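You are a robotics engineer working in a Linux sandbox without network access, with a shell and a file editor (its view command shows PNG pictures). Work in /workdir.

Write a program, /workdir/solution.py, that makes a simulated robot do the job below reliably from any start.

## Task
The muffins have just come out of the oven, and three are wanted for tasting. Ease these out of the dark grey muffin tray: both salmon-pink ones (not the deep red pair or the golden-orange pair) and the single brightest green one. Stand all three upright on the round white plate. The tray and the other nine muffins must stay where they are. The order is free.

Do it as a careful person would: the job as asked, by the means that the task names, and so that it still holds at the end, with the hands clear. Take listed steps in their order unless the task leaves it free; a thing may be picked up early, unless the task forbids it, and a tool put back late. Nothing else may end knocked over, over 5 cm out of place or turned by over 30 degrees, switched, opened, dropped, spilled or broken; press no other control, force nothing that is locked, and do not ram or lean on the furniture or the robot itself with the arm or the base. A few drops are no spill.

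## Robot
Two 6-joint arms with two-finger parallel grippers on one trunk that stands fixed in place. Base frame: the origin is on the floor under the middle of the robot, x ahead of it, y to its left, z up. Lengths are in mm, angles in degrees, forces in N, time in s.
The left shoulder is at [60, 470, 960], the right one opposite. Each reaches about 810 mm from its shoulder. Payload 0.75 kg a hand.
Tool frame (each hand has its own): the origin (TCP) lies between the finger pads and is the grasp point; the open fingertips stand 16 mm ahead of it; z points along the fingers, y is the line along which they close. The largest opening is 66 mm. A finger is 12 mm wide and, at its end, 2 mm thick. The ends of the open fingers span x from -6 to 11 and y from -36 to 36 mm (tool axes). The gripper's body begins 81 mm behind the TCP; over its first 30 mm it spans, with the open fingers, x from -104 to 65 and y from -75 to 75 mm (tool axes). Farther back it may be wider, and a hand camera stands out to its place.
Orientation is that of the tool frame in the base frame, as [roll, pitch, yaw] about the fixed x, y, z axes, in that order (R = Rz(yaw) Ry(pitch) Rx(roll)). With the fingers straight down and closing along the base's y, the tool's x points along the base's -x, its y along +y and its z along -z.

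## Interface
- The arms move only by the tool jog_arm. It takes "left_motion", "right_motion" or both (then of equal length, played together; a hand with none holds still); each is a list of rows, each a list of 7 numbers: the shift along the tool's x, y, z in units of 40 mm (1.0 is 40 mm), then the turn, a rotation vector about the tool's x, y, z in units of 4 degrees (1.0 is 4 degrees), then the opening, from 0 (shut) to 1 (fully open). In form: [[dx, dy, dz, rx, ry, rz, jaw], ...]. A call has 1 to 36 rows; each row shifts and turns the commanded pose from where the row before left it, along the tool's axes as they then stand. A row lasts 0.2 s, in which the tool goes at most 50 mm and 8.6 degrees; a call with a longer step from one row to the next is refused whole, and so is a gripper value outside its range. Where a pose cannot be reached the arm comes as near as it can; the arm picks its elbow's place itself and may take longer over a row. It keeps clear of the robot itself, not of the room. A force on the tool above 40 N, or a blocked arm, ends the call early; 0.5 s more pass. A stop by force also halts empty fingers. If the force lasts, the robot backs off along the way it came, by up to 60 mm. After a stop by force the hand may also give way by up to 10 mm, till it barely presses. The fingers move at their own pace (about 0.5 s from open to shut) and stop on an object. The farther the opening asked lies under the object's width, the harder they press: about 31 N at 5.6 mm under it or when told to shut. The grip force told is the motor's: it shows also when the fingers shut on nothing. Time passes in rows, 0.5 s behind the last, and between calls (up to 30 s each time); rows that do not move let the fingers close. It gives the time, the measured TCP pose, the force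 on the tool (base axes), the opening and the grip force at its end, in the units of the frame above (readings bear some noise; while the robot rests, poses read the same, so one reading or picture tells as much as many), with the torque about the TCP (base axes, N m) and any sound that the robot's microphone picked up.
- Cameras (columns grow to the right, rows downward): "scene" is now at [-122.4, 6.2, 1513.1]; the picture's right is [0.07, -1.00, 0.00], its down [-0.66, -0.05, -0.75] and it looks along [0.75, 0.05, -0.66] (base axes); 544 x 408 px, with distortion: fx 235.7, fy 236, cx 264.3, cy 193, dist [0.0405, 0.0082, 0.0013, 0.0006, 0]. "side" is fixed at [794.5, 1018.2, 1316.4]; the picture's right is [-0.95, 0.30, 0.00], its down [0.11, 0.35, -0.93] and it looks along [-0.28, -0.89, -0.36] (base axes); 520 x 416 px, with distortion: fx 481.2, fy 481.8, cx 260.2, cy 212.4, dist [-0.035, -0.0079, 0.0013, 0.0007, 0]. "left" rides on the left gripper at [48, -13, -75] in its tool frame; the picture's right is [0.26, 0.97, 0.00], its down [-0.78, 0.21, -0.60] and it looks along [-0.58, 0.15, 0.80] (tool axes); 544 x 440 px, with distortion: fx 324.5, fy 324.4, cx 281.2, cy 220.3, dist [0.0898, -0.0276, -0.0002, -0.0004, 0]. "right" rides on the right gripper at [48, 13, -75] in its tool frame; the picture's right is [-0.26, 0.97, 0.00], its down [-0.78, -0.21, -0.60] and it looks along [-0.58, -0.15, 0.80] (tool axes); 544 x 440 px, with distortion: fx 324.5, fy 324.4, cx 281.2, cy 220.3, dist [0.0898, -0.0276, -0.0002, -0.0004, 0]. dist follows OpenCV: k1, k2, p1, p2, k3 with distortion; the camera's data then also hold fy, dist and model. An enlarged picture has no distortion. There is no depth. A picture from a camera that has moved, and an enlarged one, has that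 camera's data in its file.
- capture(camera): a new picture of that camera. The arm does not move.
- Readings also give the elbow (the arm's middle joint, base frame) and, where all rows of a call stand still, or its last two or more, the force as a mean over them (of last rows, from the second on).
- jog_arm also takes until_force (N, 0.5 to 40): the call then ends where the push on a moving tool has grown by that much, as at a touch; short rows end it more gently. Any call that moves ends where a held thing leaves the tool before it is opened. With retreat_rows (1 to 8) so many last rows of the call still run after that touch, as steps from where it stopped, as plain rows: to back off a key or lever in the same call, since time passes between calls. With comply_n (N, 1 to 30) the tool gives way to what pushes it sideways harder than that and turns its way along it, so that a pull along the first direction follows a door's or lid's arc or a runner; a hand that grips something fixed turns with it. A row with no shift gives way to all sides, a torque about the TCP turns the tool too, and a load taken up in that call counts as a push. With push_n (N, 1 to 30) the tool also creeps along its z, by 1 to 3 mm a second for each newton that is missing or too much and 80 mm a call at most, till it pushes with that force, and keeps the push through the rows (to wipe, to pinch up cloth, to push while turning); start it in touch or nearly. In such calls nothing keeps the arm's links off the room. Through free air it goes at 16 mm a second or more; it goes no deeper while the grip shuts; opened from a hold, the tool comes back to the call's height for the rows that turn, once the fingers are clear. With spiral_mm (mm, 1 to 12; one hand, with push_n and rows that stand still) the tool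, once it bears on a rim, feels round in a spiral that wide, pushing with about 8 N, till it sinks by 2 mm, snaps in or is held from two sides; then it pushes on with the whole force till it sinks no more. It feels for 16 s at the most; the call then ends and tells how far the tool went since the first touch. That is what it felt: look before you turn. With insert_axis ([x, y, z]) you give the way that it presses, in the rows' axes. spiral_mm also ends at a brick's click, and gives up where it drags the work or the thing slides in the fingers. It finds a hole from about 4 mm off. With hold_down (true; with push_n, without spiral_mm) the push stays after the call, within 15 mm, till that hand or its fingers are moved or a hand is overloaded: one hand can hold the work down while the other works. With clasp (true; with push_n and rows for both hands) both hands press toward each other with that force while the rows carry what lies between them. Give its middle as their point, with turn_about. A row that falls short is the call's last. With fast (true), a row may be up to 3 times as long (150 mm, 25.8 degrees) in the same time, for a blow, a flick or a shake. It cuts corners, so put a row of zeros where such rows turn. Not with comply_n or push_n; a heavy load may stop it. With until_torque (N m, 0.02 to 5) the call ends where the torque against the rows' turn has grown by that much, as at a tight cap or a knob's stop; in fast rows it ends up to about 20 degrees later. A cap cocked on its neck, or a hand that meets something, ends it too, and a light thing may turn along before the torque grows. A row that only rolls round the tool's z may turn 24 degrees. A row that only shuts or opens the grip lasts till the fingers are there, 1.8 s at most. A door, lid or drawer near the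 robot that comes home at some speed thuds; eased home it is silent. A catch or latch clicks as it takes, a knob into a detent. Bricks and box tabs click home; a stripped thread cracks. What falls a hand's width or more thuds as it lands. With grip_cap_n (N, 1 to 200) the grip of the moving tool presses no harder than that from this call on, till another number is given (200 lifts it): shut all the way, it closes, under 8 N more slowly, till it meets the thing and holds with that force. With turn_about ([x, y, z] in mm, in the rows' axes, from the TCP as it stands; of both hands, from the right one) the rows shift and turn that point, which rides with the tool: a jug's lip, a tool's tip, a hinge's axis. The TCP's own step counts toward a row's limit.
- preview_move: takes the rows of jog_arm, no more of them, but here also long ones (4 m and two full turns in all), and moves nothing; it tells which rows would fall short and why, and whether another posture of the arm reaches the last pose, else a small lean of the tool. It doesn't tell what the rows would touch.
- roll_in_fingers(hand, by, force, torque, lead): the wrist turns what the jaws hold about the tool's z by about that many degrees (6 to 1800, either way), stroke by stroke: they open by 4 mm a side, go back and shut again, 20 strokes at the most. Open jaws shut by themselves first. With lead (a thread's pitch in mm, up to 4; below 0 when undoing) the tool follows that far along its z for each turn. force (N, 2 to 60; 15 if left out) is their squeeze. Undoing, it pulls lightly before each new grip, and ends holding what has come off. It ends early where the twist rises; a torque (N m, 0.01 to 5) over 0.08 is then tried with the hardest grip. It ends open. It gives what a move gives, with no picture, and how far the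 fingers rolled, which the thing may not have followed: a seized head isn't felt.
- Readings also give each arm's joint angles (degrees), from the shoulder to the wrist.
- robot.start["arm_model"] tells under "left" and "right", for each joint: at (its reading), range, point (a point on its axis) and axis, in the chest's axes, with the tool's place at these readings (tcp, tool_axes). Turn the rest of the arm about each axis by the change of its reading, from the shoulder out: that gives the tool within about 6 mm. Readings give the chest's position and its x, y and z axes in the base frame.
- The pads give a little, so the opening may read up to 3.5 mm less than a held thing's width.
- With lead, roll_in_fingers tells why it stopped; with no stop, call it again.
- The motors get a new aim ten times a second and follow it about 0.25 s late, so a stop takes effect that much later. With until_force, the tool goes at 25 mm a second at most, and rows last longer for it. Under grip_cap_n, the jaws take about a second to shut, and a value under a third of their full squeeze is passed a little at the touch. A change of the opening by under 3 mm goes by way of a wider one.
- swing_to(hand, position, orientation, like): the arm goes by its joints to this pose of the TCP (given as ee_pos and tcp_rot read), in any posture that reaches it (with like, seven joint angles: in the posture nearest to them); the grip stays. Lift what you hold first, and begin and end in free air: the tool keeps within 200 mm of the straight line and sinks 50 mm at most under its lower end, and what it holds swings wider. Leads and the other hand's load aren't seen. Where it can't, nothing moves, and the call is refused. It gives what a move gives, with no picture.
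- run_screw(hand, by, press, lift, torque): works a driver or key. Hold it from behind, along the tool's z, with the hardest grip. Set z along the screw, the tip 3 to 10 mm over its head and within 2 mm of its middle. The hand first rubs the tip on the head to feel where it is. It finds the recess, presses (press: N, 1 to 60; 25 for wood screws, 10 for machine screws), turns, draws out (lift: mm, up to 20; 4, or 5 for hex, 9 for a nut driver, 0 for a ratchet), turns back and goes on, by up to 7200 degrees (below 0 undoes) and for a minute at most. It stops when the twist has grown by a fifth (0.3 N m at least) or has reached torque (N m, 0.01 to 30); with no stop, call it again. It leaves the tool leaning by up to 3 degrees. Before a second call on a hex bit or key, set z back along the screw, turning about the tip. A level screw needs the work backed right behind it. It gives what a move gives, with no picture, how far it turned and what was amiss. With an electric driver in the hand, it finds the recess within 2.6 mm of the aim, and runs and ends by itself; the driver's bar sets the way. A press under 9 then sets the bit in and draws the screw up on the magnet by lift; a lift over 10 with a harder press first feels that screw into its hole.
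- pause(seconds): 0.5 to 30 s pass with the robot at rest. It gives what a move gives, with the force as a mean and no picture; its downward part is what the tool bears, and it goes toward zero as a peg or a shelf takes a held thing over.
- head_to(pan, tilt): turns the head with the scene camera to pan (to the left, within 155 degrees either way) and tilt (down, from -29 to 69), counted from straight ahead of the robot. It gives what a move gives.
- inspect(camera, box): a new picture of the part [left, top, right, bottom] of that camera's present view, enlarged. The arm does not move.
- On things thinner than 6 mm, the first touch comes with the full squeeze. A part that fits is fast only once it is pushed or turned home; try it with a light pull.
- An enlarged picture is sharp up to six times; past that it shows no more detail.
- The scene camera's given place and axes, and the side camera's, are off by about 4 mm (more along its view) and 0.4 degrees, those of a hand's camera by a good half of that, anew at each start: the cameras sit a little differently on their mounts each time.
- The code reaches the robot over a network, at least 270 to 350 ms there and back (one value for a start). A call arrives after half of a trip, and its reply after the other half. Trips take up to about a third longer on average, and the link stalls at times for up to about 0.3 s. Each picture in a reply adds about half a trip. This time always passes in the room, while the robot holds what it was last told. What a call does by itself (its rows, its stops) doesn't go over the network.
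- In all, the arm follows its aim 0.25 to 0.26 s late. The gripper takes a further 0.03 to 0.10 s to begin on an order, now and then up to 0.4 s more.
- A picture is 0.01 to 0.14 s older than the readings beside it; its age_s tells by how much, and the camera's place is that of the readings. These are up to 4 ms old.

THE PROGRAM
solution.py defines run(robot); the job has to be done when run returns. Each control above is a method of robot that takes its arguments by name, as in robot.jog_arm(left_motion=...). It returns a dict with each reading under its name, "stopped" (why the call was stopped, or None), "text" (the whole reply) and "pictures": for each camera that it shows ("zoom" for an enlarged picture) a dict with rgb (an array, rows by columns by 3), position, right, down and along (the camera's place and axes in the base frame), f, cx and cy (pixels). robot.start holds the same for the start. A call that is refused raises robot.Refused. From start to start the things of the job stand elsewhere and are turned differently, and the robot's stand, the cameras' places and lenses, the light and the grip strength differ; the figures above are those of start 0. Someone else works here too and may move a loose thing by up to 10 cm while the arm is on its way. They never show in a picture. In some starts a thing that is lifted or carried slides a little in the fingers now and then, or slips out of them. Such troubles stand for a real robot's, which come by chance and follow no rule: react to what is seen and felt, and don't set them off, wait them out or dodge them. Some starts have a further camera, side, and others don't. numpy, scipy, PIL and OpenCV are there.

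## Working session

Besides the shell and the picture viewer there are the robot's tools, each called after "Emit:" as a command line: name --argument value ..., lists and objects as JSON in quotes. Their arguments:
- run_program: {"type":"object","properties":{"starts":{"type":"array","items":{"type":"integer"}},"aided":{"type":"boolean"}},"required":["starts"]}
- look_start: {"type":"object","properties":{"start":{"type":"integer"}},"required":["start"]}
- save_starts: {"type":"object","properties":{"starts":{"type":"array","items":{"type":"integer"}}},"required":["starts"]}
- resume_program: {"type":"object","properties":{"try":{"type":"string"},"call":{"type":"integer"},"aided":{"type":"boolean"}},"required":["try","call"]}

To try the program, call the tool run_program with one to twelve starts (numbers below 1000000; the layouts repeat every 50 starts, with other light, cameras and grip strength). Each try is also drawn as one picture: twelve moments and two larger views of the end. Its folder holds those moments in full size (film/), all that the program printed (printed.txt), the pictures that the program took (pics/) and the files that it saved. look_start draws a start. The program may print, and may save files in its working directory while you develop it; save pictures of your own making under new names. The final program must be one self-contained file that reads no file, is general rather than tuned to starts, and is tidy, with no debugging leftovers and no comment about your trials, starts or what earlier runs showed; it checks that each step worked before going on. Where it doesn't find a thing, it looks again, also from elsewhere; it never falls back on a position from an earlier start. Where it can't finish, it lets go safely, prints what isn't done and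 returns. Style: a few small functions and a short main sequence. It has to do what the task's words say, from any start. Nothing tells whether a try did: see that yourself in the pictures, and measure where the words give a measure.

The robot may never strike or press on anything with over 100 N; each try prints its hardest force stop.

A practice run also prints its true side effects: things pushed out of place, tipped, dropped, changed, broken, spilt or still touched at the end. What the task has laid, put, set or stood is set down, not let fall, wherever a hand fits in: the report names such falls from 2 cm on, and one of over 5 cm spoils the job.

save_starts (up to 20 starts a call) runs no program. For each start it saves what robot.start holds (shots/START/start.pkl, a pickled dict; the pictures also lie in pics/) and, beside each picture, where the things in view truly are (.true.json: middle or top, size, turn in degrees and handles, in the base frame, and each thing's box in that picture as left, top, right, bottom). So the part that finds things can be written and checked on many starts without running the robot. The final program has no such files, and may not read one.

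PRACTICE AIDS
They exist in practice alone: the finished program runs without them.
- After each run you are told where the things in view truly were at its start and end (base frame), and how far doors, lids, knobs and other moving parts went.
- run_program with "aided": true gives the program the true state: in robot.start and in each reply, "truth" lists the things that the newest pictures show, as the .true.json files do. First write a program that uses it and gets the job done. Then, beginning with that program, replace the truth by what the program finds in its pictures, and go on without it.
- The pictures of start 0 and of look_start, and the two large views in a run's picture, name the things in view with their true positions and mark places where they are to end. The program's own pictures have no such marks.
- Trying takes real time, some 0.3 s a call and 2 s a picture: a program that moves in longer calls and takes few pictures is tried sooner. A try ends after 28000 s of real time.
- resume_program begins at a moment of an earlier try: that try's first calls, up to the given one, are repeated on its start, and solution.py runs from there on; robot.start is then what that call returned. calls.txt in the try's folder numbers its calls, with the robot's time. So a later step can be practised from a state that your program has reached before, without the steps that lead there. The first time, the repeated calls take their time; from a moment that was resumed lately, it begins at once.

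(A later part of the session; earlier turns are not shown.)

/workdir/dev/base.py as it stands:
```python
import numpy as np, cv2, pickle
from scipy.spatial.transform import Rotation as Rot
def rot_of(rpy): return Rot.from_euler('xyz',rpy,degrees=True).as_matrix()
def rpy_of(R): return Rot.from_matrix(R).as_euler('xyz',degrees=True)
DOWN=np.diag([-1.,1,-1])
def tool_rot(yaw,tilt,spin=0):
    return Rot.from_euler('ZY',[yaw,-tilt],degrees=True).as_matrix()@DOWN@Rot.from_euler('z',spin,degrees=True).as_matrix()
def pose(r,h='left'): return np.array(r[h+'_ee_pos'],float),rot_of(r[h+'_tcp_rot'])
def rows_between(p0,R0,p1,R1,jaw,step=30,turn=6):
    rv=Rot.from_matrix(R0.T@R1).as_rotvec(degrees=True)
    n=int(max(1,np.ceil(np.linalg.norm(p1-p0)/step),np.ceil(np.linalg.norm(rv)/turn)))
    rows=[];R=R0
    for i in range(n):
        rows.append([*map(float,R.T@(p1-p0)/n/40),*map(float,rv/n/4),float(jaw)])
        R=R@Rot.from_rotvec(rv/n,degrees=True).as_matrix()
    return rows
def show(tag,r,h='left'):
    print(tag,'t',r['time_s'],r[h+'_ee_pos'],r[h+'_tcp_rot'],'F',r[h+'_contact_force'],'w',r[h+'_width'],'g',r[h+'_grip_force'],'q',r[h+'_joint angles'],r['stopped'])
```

```bash
cd /workdir; cat > dev/kin.py <<'E'
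M0=pickle.load(open('/workdir/shots/0/start.pkl','rb'))['arm_model']['left']
def fk(q,M=M0):
    R=np.eye(3);t=np.array([0,0,960.]);ax=[];pt=[]
    for i in (0,1,3,4,5,6):
        a=np.array(M['axis'][i]);p=np.array(M['point'][i]); ax.append(R@a);pt.append(R@p+t)
        Q=Rot.from_rotvec(a*(q[i]-M['at'][i]),degrees=True).as_matrix(); t=t+R@(p-Q@p);R=R@Q
    return R@M['tcp']+t,R@np.array(M['tool_axes']).T,np.array(ax),np.array(pt)
def ik(p,R,q):
    q=np.array(q,float)
    for _ in range(30):
        x,Q,ax,pt=fk(q); J=np.vstack([np.cross(ax,x-pt).T,ax.T*300]); e=np.r_[p-x,Rot.from_matrix(R@Q.T).as_rotvec()*300]
        q[[0,1,3,4,5,6]]+=np.degrees(np.linalg.solve(J.T@J+np.eye(6)*10,J.T@e))
    return q
def tau(r):
    x,Q,ax,pt=fk(r['left_joint angles']); return np.cross(ax,x-pt)@r['left_contact_force']/1000+ax@r['left_ft_torque']
E
python3 - <<'E'
exec(open('dev/base.py').read());exec(open('dev/kin.py').read())
np.set_printoptions(precision=2,suppress=True,linewidth=200,floatmode='fixed',sign=' ')
print(M0['tool_axes'])
for r in pickle.load(open('runs/005_start7/log.pkl','rb')):
    if 'cmd' not in r: continue
    q=np.array(r['left_joint angles']); qc=ik(*r['cmd'],q)
    print(r['time_s'],r['cmd'][0],'q-qc',(q-qc)[[0,1,3,4,5,6]],'tau',tau(r),'fk',fk(q)[0]-r['left_ee_pos'])
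E
```

```text
[[-1.0, -0.0002, 0.0055], [-0.0002, 1.0, 0.01], [-0.0055, 0.01, -0.9999]]
1.9 [  440.00   560.00  1100.00] q-qc [-0.05 -0.52  0.30  0.34  0.67 -0.10] tau [ 0.37  0.70  4.26  0.08  3.10 -0.04] fk [ 0.09  0.33 -0.21]
4.2 [  578.00   587.00  1052.00] q-qc [-0.19 -0.48  0.80  0.55 -0.17 -0.04] tau [-0.01  2.66  5.90  0.02  4.38 -0.03] fk [ 0.45 -0.21 -0.01]
6.1 [  578.00   587.00  1012.00] q-qc [-0.19  1.00 -1.21  0.55  1.07 -0.05] tau [-0.40 -1.56 -3.53 -0.15 -2.32 -0.05] fk [ 0.26 -0.39 -0.51]
7.6 [ 578.00  587.00  992.00] q-qc [-0.19  0.97 -1.35  0.55  1.14  0.05] tau [-1.00 -2.13 -3.73 -0.33 -2.09  0.03] fk [ 0.47 -0.50 -0.17]
9.2 [ 578.00  588.50  992.00] q-qc [-0.02  0.89 -1.02  0.52  0.88  0.22] tau [-0.05 -1.98 -2.85  0.04 -1.34  0.04] fk [ 0.16 -0.50 -0.22]
10.2 [ 578.00  590.00  992.00] q-qc [ 0.04  0.81 -0.79  0.49  0.83  0.19] tau [ 0.75 -1.50 -2.88  0.28 -1.60 -0.03] fk [-0.19 -0.48 -0.60]
11.3 [ 578.00  591.50  992.00] q-qc [ 0.01  0.73 -0.65  0.46  0.68  0.17] tau [ 0.12 -1.95 -3.02  0.04 -1.50  0.04] fk [ 0.03  0.21 -0.34]
12.3 [ 578.00  593.00  992.00] q-qc [ 0.08  0.64 -0.51  0.43  0.62  0.24] tau [ 0.77 -2.12 -3.27  0.22 -1.66  0.02] fk [ 0.32 -0.48 -0.04]
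13.3 [ 578.00  594.50  992.00] q-qc [ 0.05  0.56 -0.37  0.41  0.56  0.31] tau [ 0.06  0.32  1.30 -0.04  1.10  0.04] fk [ 0.30  0.23 -0.14]
14.4 [ 578.00  596.00  992.00] q-qc [ 0.02  0.47 -0.23  0.38  0.51  0.18] tau [ 0.75  0.30  1.25  0.19  1.08  0.01] fk [ 0.07  0.04  0.06]
15.4 [ 578.00  594.50  992.00] q-qc [-0.15  0.56 -0.37  0.41  0.56  0.01] tau [-0.07 -0.66  0.23 -0.13  0.79 -0.06] fk [-0.03  0.04  0.06]
16.5 [ 578.00  593.00  992.00] q-qc [-0.22  0.64 -0.51  0.43  0.62 -0.06] tau [ 0.18 -0.83 -1.26 -0.01 -0.55 -0.08] fk [ 0.18  0.43 -0.04]
17.5 [ 578.00  591.50  992.00] q-qc [-0.19  0.73 -0.65  0.46  0.68 -0.13] tau [-0.73 -1.44 -1.77 -0.28 -0.69 -0.03] fk [ 0.21 -0.48 -0.04]
18.5 [ 578.00  590.00  992.00] q-qc [-0.16  0.81 -0.49  0.49  0.63 -0.11] tau [-0.25 -2.02 -3.68 -0.03 -2.07  0.00] fk [-0.07 -0.25 -0.53]
19.6 [ 578.00  588.50  992.00] q-qc [-0.32  0.89 -0.52  0.52  0.58 -0.28] tau [-0.41 -1.65 -3.73 -0.14 -2.34 -0.05] fk [ 0.12  0.05 -0.35]
20.6 [ 578.00  587.00  992.00] q-qc [-0.29  0.97 -0.45  0.55  0.54 -0.25] tau [-0.44 -2.43 -4.53 -0.10 -2.61 -0.01] fk [-0.03 -0.34 -0.35]
22.1 [ 579.50  587.00  992.00] q-qc [-0.23  0.61  0.13  0.56  0.30 -0.19] tau [-0.06  1.29  2.09  0.00  1.23 -0.08] fk [ 0.37 -0.45 -0.15]
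23.1 [ 581.00  587.00  992.00] q-qc [-0.27  0.26  0.53  0.57  0.07 -0.13] tau [-0.51  3.10  5.23 -0.17  2.96 -0.03] fk [ 0.27 -0.09 -0.19]
24.2 [ 582.50  587.00  992.00] q-qc [-0.21 -0.10  0.63  0.57  0.03 -0.16] tau [-0.33  2.51  5.41 -0.04  3.40 -0.01] fk [ 0.23 -0.36 -0.01]
25.3 [ 584.00  587.00  992.00] q-qc [-0.24 -0.36  0.43  0.58  0.08 -0.10] tau [-0.13  1.87  5.67  0.00  4.00  0.01] fk [ 0.10 -0.25  0.34]
26.3 [ 585.50  587.00  992.00] q-qc [-0.28 -0.33  0.55  0.59  0.03 -0.14] tau [ 0.11  2.24  6.21  0.07  4.34 -0.03] fk [-0.06  0.32 -0.40]
27.3 [ 587.00  587.00  992.00] q-qc [-0.22 -0.30  0.27  0.59  0.18 -0.18] tau [ 0.15  2.63  6.32  0.09  4.30 -0.00] fk [ 0.03 -0.57 -0.14]
28.4 [ 585.50  587.00  992.00] q-qc [-0.18  0.07 -0.35  0.59  0.43 -0.14] tau [-0.24 -0.02  1.91 -0.04  1.69 -0.02] fk [-0.27 -0.57 -0.04]
29.5 [ 584.00  587.00  992.00] q-qc [-0.14  0.44 -0.37  0.58  0.48 -0.10] tau [ 0.17 -2.35 -3.36  0.15 -1.67  0.03] fk [-0.11 -0.17  0.08]
30.6 [ 582.50  587.00  992.00] q-qc [-0.11  0.80 -0.77  0.57  0.63 -0.06] tau [-0.11 -2.55 -3.93  0.03 -2.08  0.01] fk [ 0.25 -0.24  0.48]
31.6 [ 581.00  587.00  992.00] q-qc [-0.07  1.16 -0.57  0.57  0.67  0.07] tau [-0.06 -2.39 -4.75  0.00 -2.88 -0.01] fk [-0.12 -0.11 -0.24]
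32.6 [ 579.50  587.00  992.00] q-qc [-0.03  1.51 -0.47  0.46  0.60  0.11] tau [ 0.35 -1.74 -5.27  0.20 -3.67  0.03] fk [-0.14 -0.20 -0.31]
33.6 [ 578.00  587.00  992.00] q-qc [ 0.01  1.77 -0.65  0.45  0.64  0.15] tau [ 0.32 -1.59 -5.60  0.16 -4.00  0.00] fk [-0.12 -0.07  0.12]
35.2 [ 578.00  587.00  993.50] q-qc [ 0.01  1.77 -0.28  0.45  0.35  0.15] tau [ 0.36  0.65 -1.64  0.22 -1.80  0.04] fk [-0.28 -0.25 -0.15]
36.2 [ 578.00  587.00  995.00] q-qc [ 0.01  1.78 -0.10  0.45  0.27  0.15] tau [-0.14  3.46  2.61 -0.01  0.39  0.02] fk [ 0.30 -0.13  0.12]
37.3 [ 578.00  587.00  996.50] q-qc [ 0.01  1.78  0.19  0.45  0.18  0.15] tau [ 0.11  3.50  2.75  0.06  0.50  0.04] fk [-0.07 -0.38 -0.67]
38.4 [ 578.00  587.00  998.00] q-qc [-0.09  1.68 -0.23  0.45  0.30  0.05] tau [-0.12  3.19  3.21 -0.03  1.06  0.02] fk [ 0.11  0.47  0.56]
39.4 [ 578.00  587.00  999.50] q-qc [-0.09  1.68 -0.14  0.45  0.41  0.05] tau [ 0.27  3.61  2.89  0.13  0.58  0.01] fk [-0.34  0.42  0.41]
40.4 [  578.00   587.00  1001.00] q-qc [-0.09  1.68 -0.15  0.45  0.22  0.05] tau [ 0.56  2.78  2.19  0.27  0.37  0.05] fk [ 0.17  0.48  0.08]
41.5 [ 578.00  587.00  999.50] q-qc [-0.09  1.68 -0.44  0.45  0.51  0.05] tau [ 0.25  1.12 -1.25  0.14 -1.59  0.03] fk [ 0.07  0.38 -0.32]
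42.5 [ 578.00  587.00  998.00] q-qc [-0.09  1.68 -0.73  0.45  0.60  0.05] tau [-0.04 -1.62 -4.39  0.02 -2.96  0.00] fk [ 0.04  0.33 -0.22]
43.5 [ 578.00  587.00  996.50] q-qc [-0.09  1.58 -1.01  0.45  0.88  0.05] tau [ 0.16 -0.85 -3.04  0.14 -2.09  0.05] fk [-0.11  0.32  0.61]
44.6 [ 578.00  587.00  995.00] q-qc [-0.09  1.58 -0.70  0.45  0.67  0.05] tau [-0.19 -2.01 -5.26 -0.05 -3.50 -0.04] fk [-0.30  0.24  0.22]
45.6 [ 578.00  587.00  993.50] q-qc [-0.09  1.57 -0.68  0.45  0.75  0.05] tau [ 0.13 -0.91 -4.78  0.12 -3.61  0.06] fk [-0.28  0.25 -0.30]
46.6 [ 578.00  587.00  992.00] q-qc [-0.09  1.57 -0.75  0.45  0.74  0.05] tau [-0.40 -1.70 -5.10 -0.10 -3.50  0.01] fk [-0.18  0.02 -0.60]
48.2 [ 578.00  587.00  980.00] q-qc [-0.09  1.36 -0.57  0.45  0.66  0.15] tau [ 0.33 -1.37 -4.72  0.20 -3.26  0.06] fk [ 0.18  0.09  0.10]
```

```bash
cd /workdir; cat > dev/e5.py <<'E'
def run(robot):
    r=robot.start
    log=[]
    p,R=pose(r)
    def go(p1,R1,jaw=1,hold=0,**k):
        nonlocal p,R
        p1=np.array(p1,float)
        r=robot.jog_arm(left_motion=rows_between(p,R,p1,R1,jaw,**k)+[[0]*6+[jaw]]*hold); p,R=p1,R1
        r['cmd']=(p,R); log.append(r)
    R0=tool_rot(0,40)
    go([350,470,1150],tool_rot(0,10))
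    for k in range(2):
        go([680,470,1060],R0); go([640,470,1060],R0); go([640,470,1060],R0,hold=10);go([600,470,1060],R0)
    for k in range(2):
        go([680,470,1060],R0,step=5); go([640,470,1060],R0,step=5)
    go([680,470,1060],R0,step=5)
    for x in [677,674,671,668,665,662,659,656,659,662,665,668,671,674,677,680]: go([x,470,1060],R0)
    for z in [1055,1050,1045,1040,1030,1020,1010,1020,1030,1040,1060]: go([680,470,z],R0,step=5)
    pv=robot.preview_move(left_motion=[[0,0,0,0,0,0,1]]); print(pv)
    pv=robot.preview_move(left_motion=[[0,0,1,0,0,0,1],[-5,0,5,0,0,0,1]]); print(pv)
    pickle.dump(log,open('log.pkl','wb'))
E
cat dev/base.py dev/e5.py > solution.py; cat > dev/a1.py <<'E'
exec(open('dev/base.py').read());exec(open('dev/kin.py').read())
import sys
np.set_printoptions(precision=1,suppress=True,linewidth=200,floatmode='fixed',sign=' ')
for r in pickle.load(open(sys.argv[1]+'/log.pkl','rb')):
    if 'cmd' not in r: continue
    q=np.array(r['left_joint angles']); qc=ik(*r['cmd'],q)
    print(r['time_s'],r['cmd'][0],'err',r['left_ee_pos']-r['cmd'][0],'q',q[[1,3,5]],'q-qc',(q-qc)[[1,3,5]],'F',r['left_contact_force'],r['stopped'])
E
```

```text
(no output)
```

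Emit:
run_program --starts '[0]' --aided true

```text
start 0: the program ran to its end; ended at 64 s after 43 calls; force stops 0; side effects: none; picture: runs/008_start0/film.png
truly, at the start (base frame, mm): pink muffin middle [680.0, 455.0, 930.0]; plate top [544.0, -57.0, 946.0], turned 167.0 degrees; pink muffin middle [678.0, 537.0, 932.0]; bright green muffin middle [761.0, 540.0, 932.0]; side plate middle [544.0, -57.0, 950.0], turned 167.0 degrees
truly, at the end (base frame, mm): pink muffin middle [680.0, 455.0, 930.0]; plate top [544.0, -57.0, 946.0], turned 167.0 degrees; pink muffin middle [678.0, 537.0, 932.0]; bright green muffin middle [761.0, 540.0, 932.0]; pale green muffin middle [764.0, 457.0, 932.0]; large burner cap middle [690.0, 507.0, 901.0], turned -90.0 degrees; large burner crown middle [690.0, 507.0, 892.0], turned -90.0 degrees; muffin tin middle [759.0, 582.0, 925.0], turned -88.0 degrees; red muffin middle [675.0, 621.0, 932.0]; pan support middle [805.0, 514.0, 895.0], turned -90.0 degrees; orange muffin middle [848.0, 460.0, 932.0]; yellow muffin middle [758.0, 624.0, 932.0]; orange muffin middle [845.0, 543.0, 932.0]; wooden coaster middle [694.0, 266.0, 944.0], turned -94.0 degrees; soda bottle middle [798.0, 251.0, 1031.0], turned -70.0 degrees; lid middle [798.0, 251.0, 1118.0], turned -70.0 degrees
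truly, parts that move: cooker back right knob turns from 0 (shut) to 160 (open) degrees: 0 at the start, 0 to 0 on the way, 0 at the end; cooker front right knob turns from 0 (shut) to 160 (open) degrees: 0 at the start, 0 to 0 on the way, 0 at the end
 'corners': [[709.0, 451.0, 937.0], [686.0, 484.0, 937.0], [651.0, 458.0, 937.0], [676.0, 425.0, 937.0]], 'top_z': 948.0}, {'name': 'plate', 'top': [544.0, -57.0, 946.0], 'size': [117.0, 117.0], 'yaw': 167.0}, {'name': 'pink muffin', 'centre': [678.0, 537.0, 932.0], 'corners': [[708.0, 531.0, 938.0], [682.0, 567.0, 939.0], [648.0, 541.0, 939.0], [671.0, 508.0, 938.0]], 'top_z': 950.0}, {'name': 'bright green muffin', 'centre': [761.0, 540.0, 932.0], 'corners': [[789.0, 534.0, 939.0], [765.0, 569.0, 939.0], [733.0, 546.0, 939.0], [755.0, 512.0, 939.0]], 'top_z': 950.0}, {'name': 'pale green muffin', 'centre': [764.0, 457.0, 932.0], 'corners': [[794.0, 463.0, 938.0], [760.0, 486.0, 938.0], [734.0, 451.0, 938.0], [770.0, 428.0, 938.0]], 'top_z': 949.0}, {'name': 'large burner cap', 'centre': [690.0, 507.0, 901.0], 'size': [82.0, 82.0, 5.0], 'yaw': -90.0, 'tilt': 0, 'foot_top_z': [899.0, 904.0]}, {'name': 'large burner crown', 'centre': [690.0, 507.0, 892.0], 'size': [88.0, 88.0, 13.0], 'yaw': -90.0, 'tilt': 0, 'foot_top_z': [885.0, 899.0]}, {'name': 'muffin tin', 'centre': [759.0, 582.0, 925.0], 'size': [340.0, 267.0, 29.0], 'yaw': -88.0, 'tilt': 0, 'foot_top_z': [911.0, 940.0]}, {'name': 'red muffin', 'centre': [675.0, 621.0, 932.0], 'corners': [[706.0, 627.0, 938.0], [671.0, 650.0, 938.0], [646.0, 616.0, 939.0], [679.0, 592.0, 938.0]], 'top_z': 949.0}, {'name': 'pan support', 'centre': [805.0, 514.0, 895.0], 'size': [245.0, 467.0, 34.0], 'yaw': -90.0, 'tilt': 0, 'foot_top_z': [878.0, 912.0]}, {'name': 'orange muffin', 'centre':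 [848.0, 460.0, 932.0], 'corners': [[877.0, 454.0, 938.0], [848.0, 489.0, 939.0], [819.0, 465.0, 938.0], [848.0, 432.0, 939.0]], 'top_z': 950.0}, {'name': 'yellow muffin', 'centre': [758.0, 624.0, 932.0], 'corners': [[787.0, 628.0, 939.0], [754.0, 653.0, 939.0], [729.0, 618.0, 939.0], [761.0, 595.0, 939.0]], 'top_z': 951.0}, {'name': 'orange muffin', 'centre': [845.0, 543.0, 932.0], 'corners': [[873.0, 549.0, 939.0], [839.0, 572.0, 939.0], [816.0, 538.0, 939.0], [851.0, 515.0, 939.0]], 'top_z': 951.0}, {'name': 'wooden coaster', 'centre': [694.0, 266.0, 944.0], 'size': [94.0, 94.0, 9.0], 'yaw': -94.0, 'tilt': 0, 'foot_top_z': [940.0, 949.0]}, {'name': 'soda bottle', 'centre': [798.0, 251.0, 1031.0], 'size': [60.0, 60.0, 183.0], 'yaw': -70.0, 'tilt': 0, 'foot_top_z': [940.0, 1123.0]}, {'name': 'lid', 'centre': [798.0, 251.0, 1118.0], 'size': [31.0, 31.0, 16.0], 'yaw': -70.0, 'tilt': 0, 'foot_top_z': [1110.0, 1126.0]}], 'pictures': {}}
```

```bash
cd /workdir; python3 dev/a1.py $(ls -d runs/* | tail -1)
```

```text
3.5 [  350.0   470.0  1150.0] err [ 2.0 -0.1 -7.9] q [-16.4  91.9  96.2] q-qc [ 1.0  0.5  0.2] F [4.3, -1.1, -2.0] None
6.7 [  680.0   470.0  1060.0] err [-3.7  1.6 -3.0] q [ 27.3  60.3  53.3] q-qc [-0.3  0.8  0.4] F [-19.4, -0.6, -4.9] None
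8.0 [  640.0   470.0  1060.0] err [  5.9   1.0 -21.1] q [ 21.3  72.8  48.3] q-qc [ 2.8 -1.0  0.6] F [22.5, -1.5, 3.8] None
11.0 [  640.0   470.0  1060.0] err [  4.3   1.1 -20.9] q [ 21.0  73.2  48.2] q-qc [ 2.5 -0.6  0.5] F [20.4, 0.2, 2.1] None
12.2 [  600.0   470.0  1060.0] err [  4.2   1.1 -16.2] q [ 12.7  84.6  44.9] q-qc [ 2.2 -0.8  0.8] F [19.0, 0.3, 3.8] None
13.9 [  680.0   470.0  1060.0] err [-0.5  1.7 -2.0] q [ 27.7  59.6  53.1] q-qc [ 0.1  0.1  0.2] F [-22.2, -0.9, -7.3] None
15.1 [  640.0   470.0  1060.0] err [  4.9   1.4 -20.9] q [ 21.1  72.9  48.3] q-qc [ 2.6 -0.9  0.6] F [21.4, 1.6, 3.0] None
18.1 [  640.0   470.0  1060.0] err [  3.8   0.8 -21.0] q [ 20.9  73.3  48.2] q-qc [ 2.4 -0.5  0.5] F [20.0, 1.1, 2.9] None
19.4 [  600.0   470.0  1060.0] err [  3.2   0.7 -18.0] q [ 12.6  85.2  44.4] q-qc [ 2.1 -0.2  0.3] F [18.9, -1.2, 2.9] None
23.4 [  680.0   470.0  1060.0] err [-2.1  1.1 -2.1] q [ 27.4  60.1  52.9] q-qc [-0.2  0.6 -0.0] F [-22.0, 0.7, -7.6] None
25.8 [  640.0   470.0  1060.0] err [  3.0   1.1 -21.2] q [ 20.8  73.6  48.1] q-qc [ 2.3 -0.2  0.4] F [22.0, 0.4, 4.4] None
28.3 [  680.0   470.0  1060.0] err [-3.5  1.2 -2.8] q [ 27.0  61.0  52.4] q-qc [-0.6  1.5 -0.5] F [-21.9, 1.2, -7.0] None
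30.7 [  640.0   470.0  1060.0] err [  2.9   1.2 -21.0] q [ 20.7  73.6  48.1] q-qc [ 2.2 -0.2  0.4] F [22.7, 0.0, 4.5] None
33.1 [  680.0   470.0  1060.0] err [-2.6  0.4 -1.7] q [ 27.3  60.3  52.9] q-qc [-0.3  0.8 -0.0] F [-21.8, 0.1, -6.4] None
34.2 [  677.0   470.0  1060.0] err [ 0.3  0.4 -4.3] q [ 27.4  60.5  52.8] q-qc [ 0.5 -0.2  0.4] F [8.0, 0.4, 5.8] None
35.2 [  674.0   470.0  1060.0] err [  1.1   0.5 -12.1] q [ 27.3  61.7  52.4] q-qc [ 1.1 -0.2  0.4] F [14.8, -1.2, 5.4] None
36.2 [  671.0   470.0  1060.0] err [  2.4   0.6 -18.4] q [ 27.3  62.7  52.0] q-qc [ 1.9 -0.4  0.5] F [21.5, 0.7, 4.9] None
37.2 [  668.0   470.0  1060.0] err [  2.9   0.5 -24.3] q [ 27.1  64.0  51.5] q-qc [ 2.4 -0.2  0.4] F [26.4, -0.2, 4.5] None
38.3 [  665.0   470.0  1060.0] err [  2.4   0.5 -24.2] q [ 26.2  65.4  51.0] q-qc [ 2.2  0.1  0.3] F [24.8, 0.1, 4.7] None
39.3 [  662.0   470.0  1060.0] err [  2.9   0.5 -24.2] q [ 25.6  66.4  50.5] q-qc [ 2.2 -0.0  0.2] F [24.7, -1.1, 3.4] None
40.3 [  659.0   470.0  1060.0] err [  3.3   0.4 -23.3] q [ 25.0  67.2  50.3] q-qc [ 2.3 -0.3  0.4] F [25.1, -0.3, 3.7] None
41.4 [  656.0   470.0  1060.0] err [  2.2   0.5 -22.7] q [ 24.1  68.6  49.8] q-qc [ 2.1  0.1  0.3] F [24.2, -0.2, 4.3] None
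42.4 [  659.0   470.0  1060.0] err [ -1.2   0.5 -21.8] q [ 24.0  68.6  49.8] q-qc [ 1.3  1.1 -0.1] F [-2.0, 0.0, -6.9] None
43.4 [  662.0   470.0  1060.0] err [ -0.8   0.7 -12.9] q [ 24.0  67.4  49.9] q-qc [ 0.6  1.0 -0.4] F [-10.9, -0.7, -7.0] None
44.5 [  665.0   470.0  1060.0] err [-2.0  0.6 -5.9] q [ 24.0  66.2  50.5] q-qc [-0.0  0.9 -0.2] F [-17.4, -0.1, -6.9] None
45.5 [  668.0   470.0  1060.0] err [-1.8  0.5 -2.0] q [ 24.6  64.7  51.1] q-qc [-0.1  0.5 -0.0] F [-21.2, -0.1, -7.1] None
46.5 [  671.0   470.0  1060.0] err [-1.3  0.5 -2.9] q [ 25.4  63.5  51.4] q-qc [-0.0  0.4 -0.1] F [-21.6, 0.8, -6.9] None
47.6 [  674.0   470.0  1060.0] err [-2.2  0.5 -2.9] q [ 25.8  62.9  51.7] q-qc [-0.4  1.0 -0.3] F [-21.9, -0.5, -7.4] None
48.6 [  677.0   470.0  1060.0] err [-2.2  0.3 -2.5] q [ 26.6  61.6  52.2] q-qc [-0.3  0.9 -0.2] F [-22.4, 0.8, -7.3] None
49.6 [  680.0   470.0  1060.0] err [-2.9  0.4 -2.4] q [ 27.2  60.5  52.7] q-qc [-0.4  1.0 -0.2] F [-21.6, -0.9, -6.5] None
50.7 [  680.0   470.0  1055.0] err [-1.5  0.7  2.6] q [ 27.3  60.5  52.2] q-qc [-0.3 -0.0  0.3] F [1.8, 0.3, 5.9] None
51.7 [  680.0   470.0  1050.0] err [-1.1  0.3  2.5] q [ 27.3  61.5  51.3] q-qc [-0.3 -0.0  0.4] F [3.0, -0.1, 7.0] None
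52.8 [  680.0   470.0  1045.0] err [-0.8  0.5  2.4] q [ 27.4  62.4  50.3] q-qc [-0.2 -0.1  0.3] F [1.4, 0.3, 6.5] None
53.8 [  680.0   470.0  1040.0] err [-1.0  0.6  1.0] q [ 27.4  63.4  49.4] q-qc [-0.2 -0.0  0.4] F [3.3, -0.1, 5.7] None
55.0 [  680.0   470.0  1030.0] err [-0.5  0.6  2.5] q [ 27.5  65.0  47.6] q-qc [-0.1 -0.2  0.4] F [1.8, 0.3, 7.0] None
56.3 [  680.0   470.0  1020.0] err [-0.3  0.5  4.3] q [ 27.7  66.3  46.0] q-qc [-0.1 -0.6  0.6] F [1.4, 1.3, 6.4] None
57.5 [  680.0   470.0  1010.0] err [-2.0  0.7  2.1] q [ 27.6  68.6  44.0] q-qc [-0.4  0.1  0.4] F [2.5, 0.8, 6.4] None
58.7 [  680.0   470.0  1020.0] err [-2.2  0.5 -4.5] q [ 27.7  67.7  45.2] q-qc [-0.1  0.8 -0.2] F [-18.3, 0.4, -5.0] None
60.0 [  680.0   470.0  1030.0] err [-1.8  0.1 -6.3] q [ 27.7  66.0  47.0] q-qc [ 0.1  0.8 -0.2] F [-17.7, 0.3, -5.7] None
61.2 [  680.0   470.0  1040.0] err [ -2.3  -0.1 -10.8] q [ 27.8  64.7  48.6] q-qc [ 0.2  1.3 -0.4] F [-14.8, -0.2, -6.4] None
62.8 [  680.0   470.0  1060.0] err [-1.4  0.1 -9.9] q [ 27.9  60.6  52.5] q-qc [ 0.3  1.1 -0.4] F [-16.3, -1.0, -7.0] None
```

```bash
cd /workdir; cat > dev/core.py <<'E'
"""Ease both salmon-pink muffins and the brightest green one out of the tray onto the plate."""
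import cv2
import numpy as np
from scipy.ndimage import map_coordinates
from scipy.spatial.transform import Rotation

UP = np.array([0, 0, 1.0])
OPEN = 66.0
TIP = np.array([3.2, 0, 15.7])
FINGER = np.array([(14.4, 46.1, -13), (7.9, 35.5, 15.7), (7.9, 32.9, 15.7),
                   (-1.6, 32.9, 15.7), (-11.2, 35.3, -13)])
JOINTS = [0, 1, 3, 4, 5, 6]


def unit(v):
    return v / np.linalg.norm(v, axis=-1, keepdims=True)


def turn(vector):
    return Rotation.from_rotvec(vector).as_matrix()


def turn_between(a, b):
    return Rotation.from_matrix(b @ a.T).as_rotvec()


class Arm:
    def __init__(self, robot, side):
        self.robot, self.side, self.reading = robot, side, robot.start
        self.model = robot.start["arm_model"][side]
        self.shoulder = np.add(robot.start["chest position"], self.model["point"][1])
        self.skew = np.eye(3)
        self.lead = np.zeros(6)
        self.width = OPEN

    def read(self, name):
        return np.array(self.reading[f"{self.side}_{name}"], float)

    def pose(self):
        axes = Rotation.from_euler("xyz", self.read("tcp_rot"), degrees=True).as_matrix() @ self.skew
        return self.read("ee_pos") + axes @ TIP, axes

    def forward(self, angles):
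        rot, shift, axes, points = np.eye(3), np.array(self.reading["chest position"], float), [], []
        for j, angle in zip(JOINTS, angles):
            axes.append(rot @ self.model["axis"][j])
            points.append(rot @ self.model["point"][j] + shift)
            step = turn(axes[-1] * np.radians(angle - self.model["at"][j]))
            rot, shift = step @ rot, step @ (shift - points[-1]) + points[-1]
        tool = rot @ Rotation.from_matrix(np.transpose(self.model["tool_axes"])).as_matrix()
        tcp = rot @ self.model["tcp"] + shift
        return tcp, tool, np.hstack([np.cross(axes, tcp - points), 200 * np.array(axes)]).T

    def inverse(self, tcp, tool, angles):
        for _ in range(8):
            p, rot, jac = self.forward(angles)
            miss = np.r_[tcp - p, 200 * turn_between(rot, tool)]
            angles = angles + np.degrees(np.linalg.solve(jac.T @ jac + 25 * np.eye(6), jac.T @ miss))
        return angles

    def play(self, tcp):
        reach = np.linalg.norm((tcp - self.shoulder)[:2])
        return -np.array([0.12, 0.0033 * reach, 0.7, 0.05, 0.2, 0.15]), np.array([0.12, 0.2, 0.2, 0.05, 0.2, 0.15])

    def move(self, tip, axes=None, width=None, step=25):
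        here, now = self.pose()
        axes = now if axes is None else axes
        self.width = self.width if width is None else width
        angles = self.read("joint angles")[JOINTS]
        tcp, tool, _ = self.forward(angles)
        shift, swing = tip - here - (axes - now) @ TIP, turn_between(now, axes)
        count = int(max(np.linalg.norm(shift) / step, np.linalg.norm(swing) / 0.1)) + 1
        aim, rows = self.forward(angles + self.lead), []
        for part in np.linspace(0, 1, count + 1)[1:]:
            ahead = self.inverse(tcp + part * shift, turn(part * swing) @ tool, angles)
            self.lead = np.clip(self.lead + 12 * (ahead - angles), *self.play(tcp + part * shift))
            angles, last, aim = ahead, aim, self.forward(ahead + self.lead)
            row = np.r_[last[1].T @ (aim[0] - last[0]) / 40, np.degrees(last[1].T @ turn_between(last[1], aim[1])) / 4]
            split = int(max(np.linalg.norm(row[:3]) / 1.2, np.linalg.norm(row[3:]) / 2.1)) + 1
            rows += [[*(row / split).tolist(), self.width / OPEN]] * split
        for first in range(0, len(rows), 36):
            self.reading = self.robot.jog_arm(**{f"{self.side}_motion": rows[first:first + 36]})
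            if self.reading["stopped"]:
                break
        self.lead = np.clip(angles + self.lead - self.read("joint angles")[JOINTS], *self.play(self.read("ee_pos")))

    def facing(self, point, tilt):
        x, y, _ = point - self.shoulder
        return Rotation.from_euler("ZY", [np.arctan2(y, x), np.radians(180 - tilt)]).as_matrix()
E
cat > dev/e6.py <<'E'
import pickle
def run(robot):
    np.set_printoptions(precision=1,suppress=True,linewidth=200,floatmode='fixed',sign=' ')
    log=[]
    L,Rr=Arm(robot,'left'),Arm(robot,'right')
    def go(a,p,R,**k):
        p=np.array(p,float); a.move(p,R,**k); x,Q=a.pose()
        print(p,'err',x-p,np.degrees(turn_between(R,Q)),'lead',a.lead,a.read('contact_force'),a.reading['stopped'],[l for l in a.reading['text'].split('\n') if 'reach' in l])
    def cap(tag,c='left',box=None):
        r=robot.capture(camera=c) if box is None else robot.inspect(camera=c,box=box)
        log.append(dict(tag=tag,pic=list(r['pictures'].values())[0],reading={k:v for k,v in L.reading.items() if k!='pictures'},truth=r.get('truth'))); return log[-1]['pic']
    things=robot.start['truth']
    g=[np.array(t['centre']) for t in things if t['name']=='bright green muffin'][0]
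    plate=[np.array(t['top']) for t in things if t['name']=='plate'][0]
    p=Rr.shoulder+[240,0,190]; go(Rr,p,Rr.facing(p,0))
    p=L.shoulder+[260,0,190]; go(L,p,L.facing(p,10))
    p=L.shoulder+[130,225,190]; go(L,p,L.facing(p,10))
    robot.head_to(pan=20,tilt=38); pic=cap('scene','scene')
    def box(c,half):
        X=c+half*np.array([[1,1,0],[1,-1,0],[-1,1,0],[-1,-1,0]]); Y=(X-pic['position'])@np.c_[pic['right'],pic['down'],pic['along']]
        uv=Y[:,:2]/Y[:,2:]*pic['f']+[pic['cx'],pic['cy']]; return [int(v) for v in np.r_[uv.min(0),uv.max(0)]]
    cap('tray','scene',box(g+[0,42,0],200)); cap('plate','scene',box(plate,150))
    p=L.shoulder+[280,0,170]; go(L,p,L.facing(p,10))
    out=unit((plate-L.shoulder)*[1,1,0])
    p=plate-out*150+[0,0,190]; go(L,p,L.facing(p,15)); cap('hplate')
    p=L.shoulder+[330,0,140]; go(L,p,L.facing(p,15))
    m=g+[-83,-3,6]; out=unit((m-L.shoulder)*[1,1,0]); t=15 if m[0]<600 else 35
    go(L,m-out*50+[0,0,70],L.facing(m,t)); cap('htray')
    for d in ([0,0,45],[-3,0,45],[0,2,40],[-1,0,35],[2,-2,35],[-40,0,35],[-40,0,60]): go(L,m+d,L.facing(m,t))
    pickle.dump(log,open('log.pkl','wb'))
E
cat dev/core.py dev/e6.py > solution.py
```

```text
(no output)
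```

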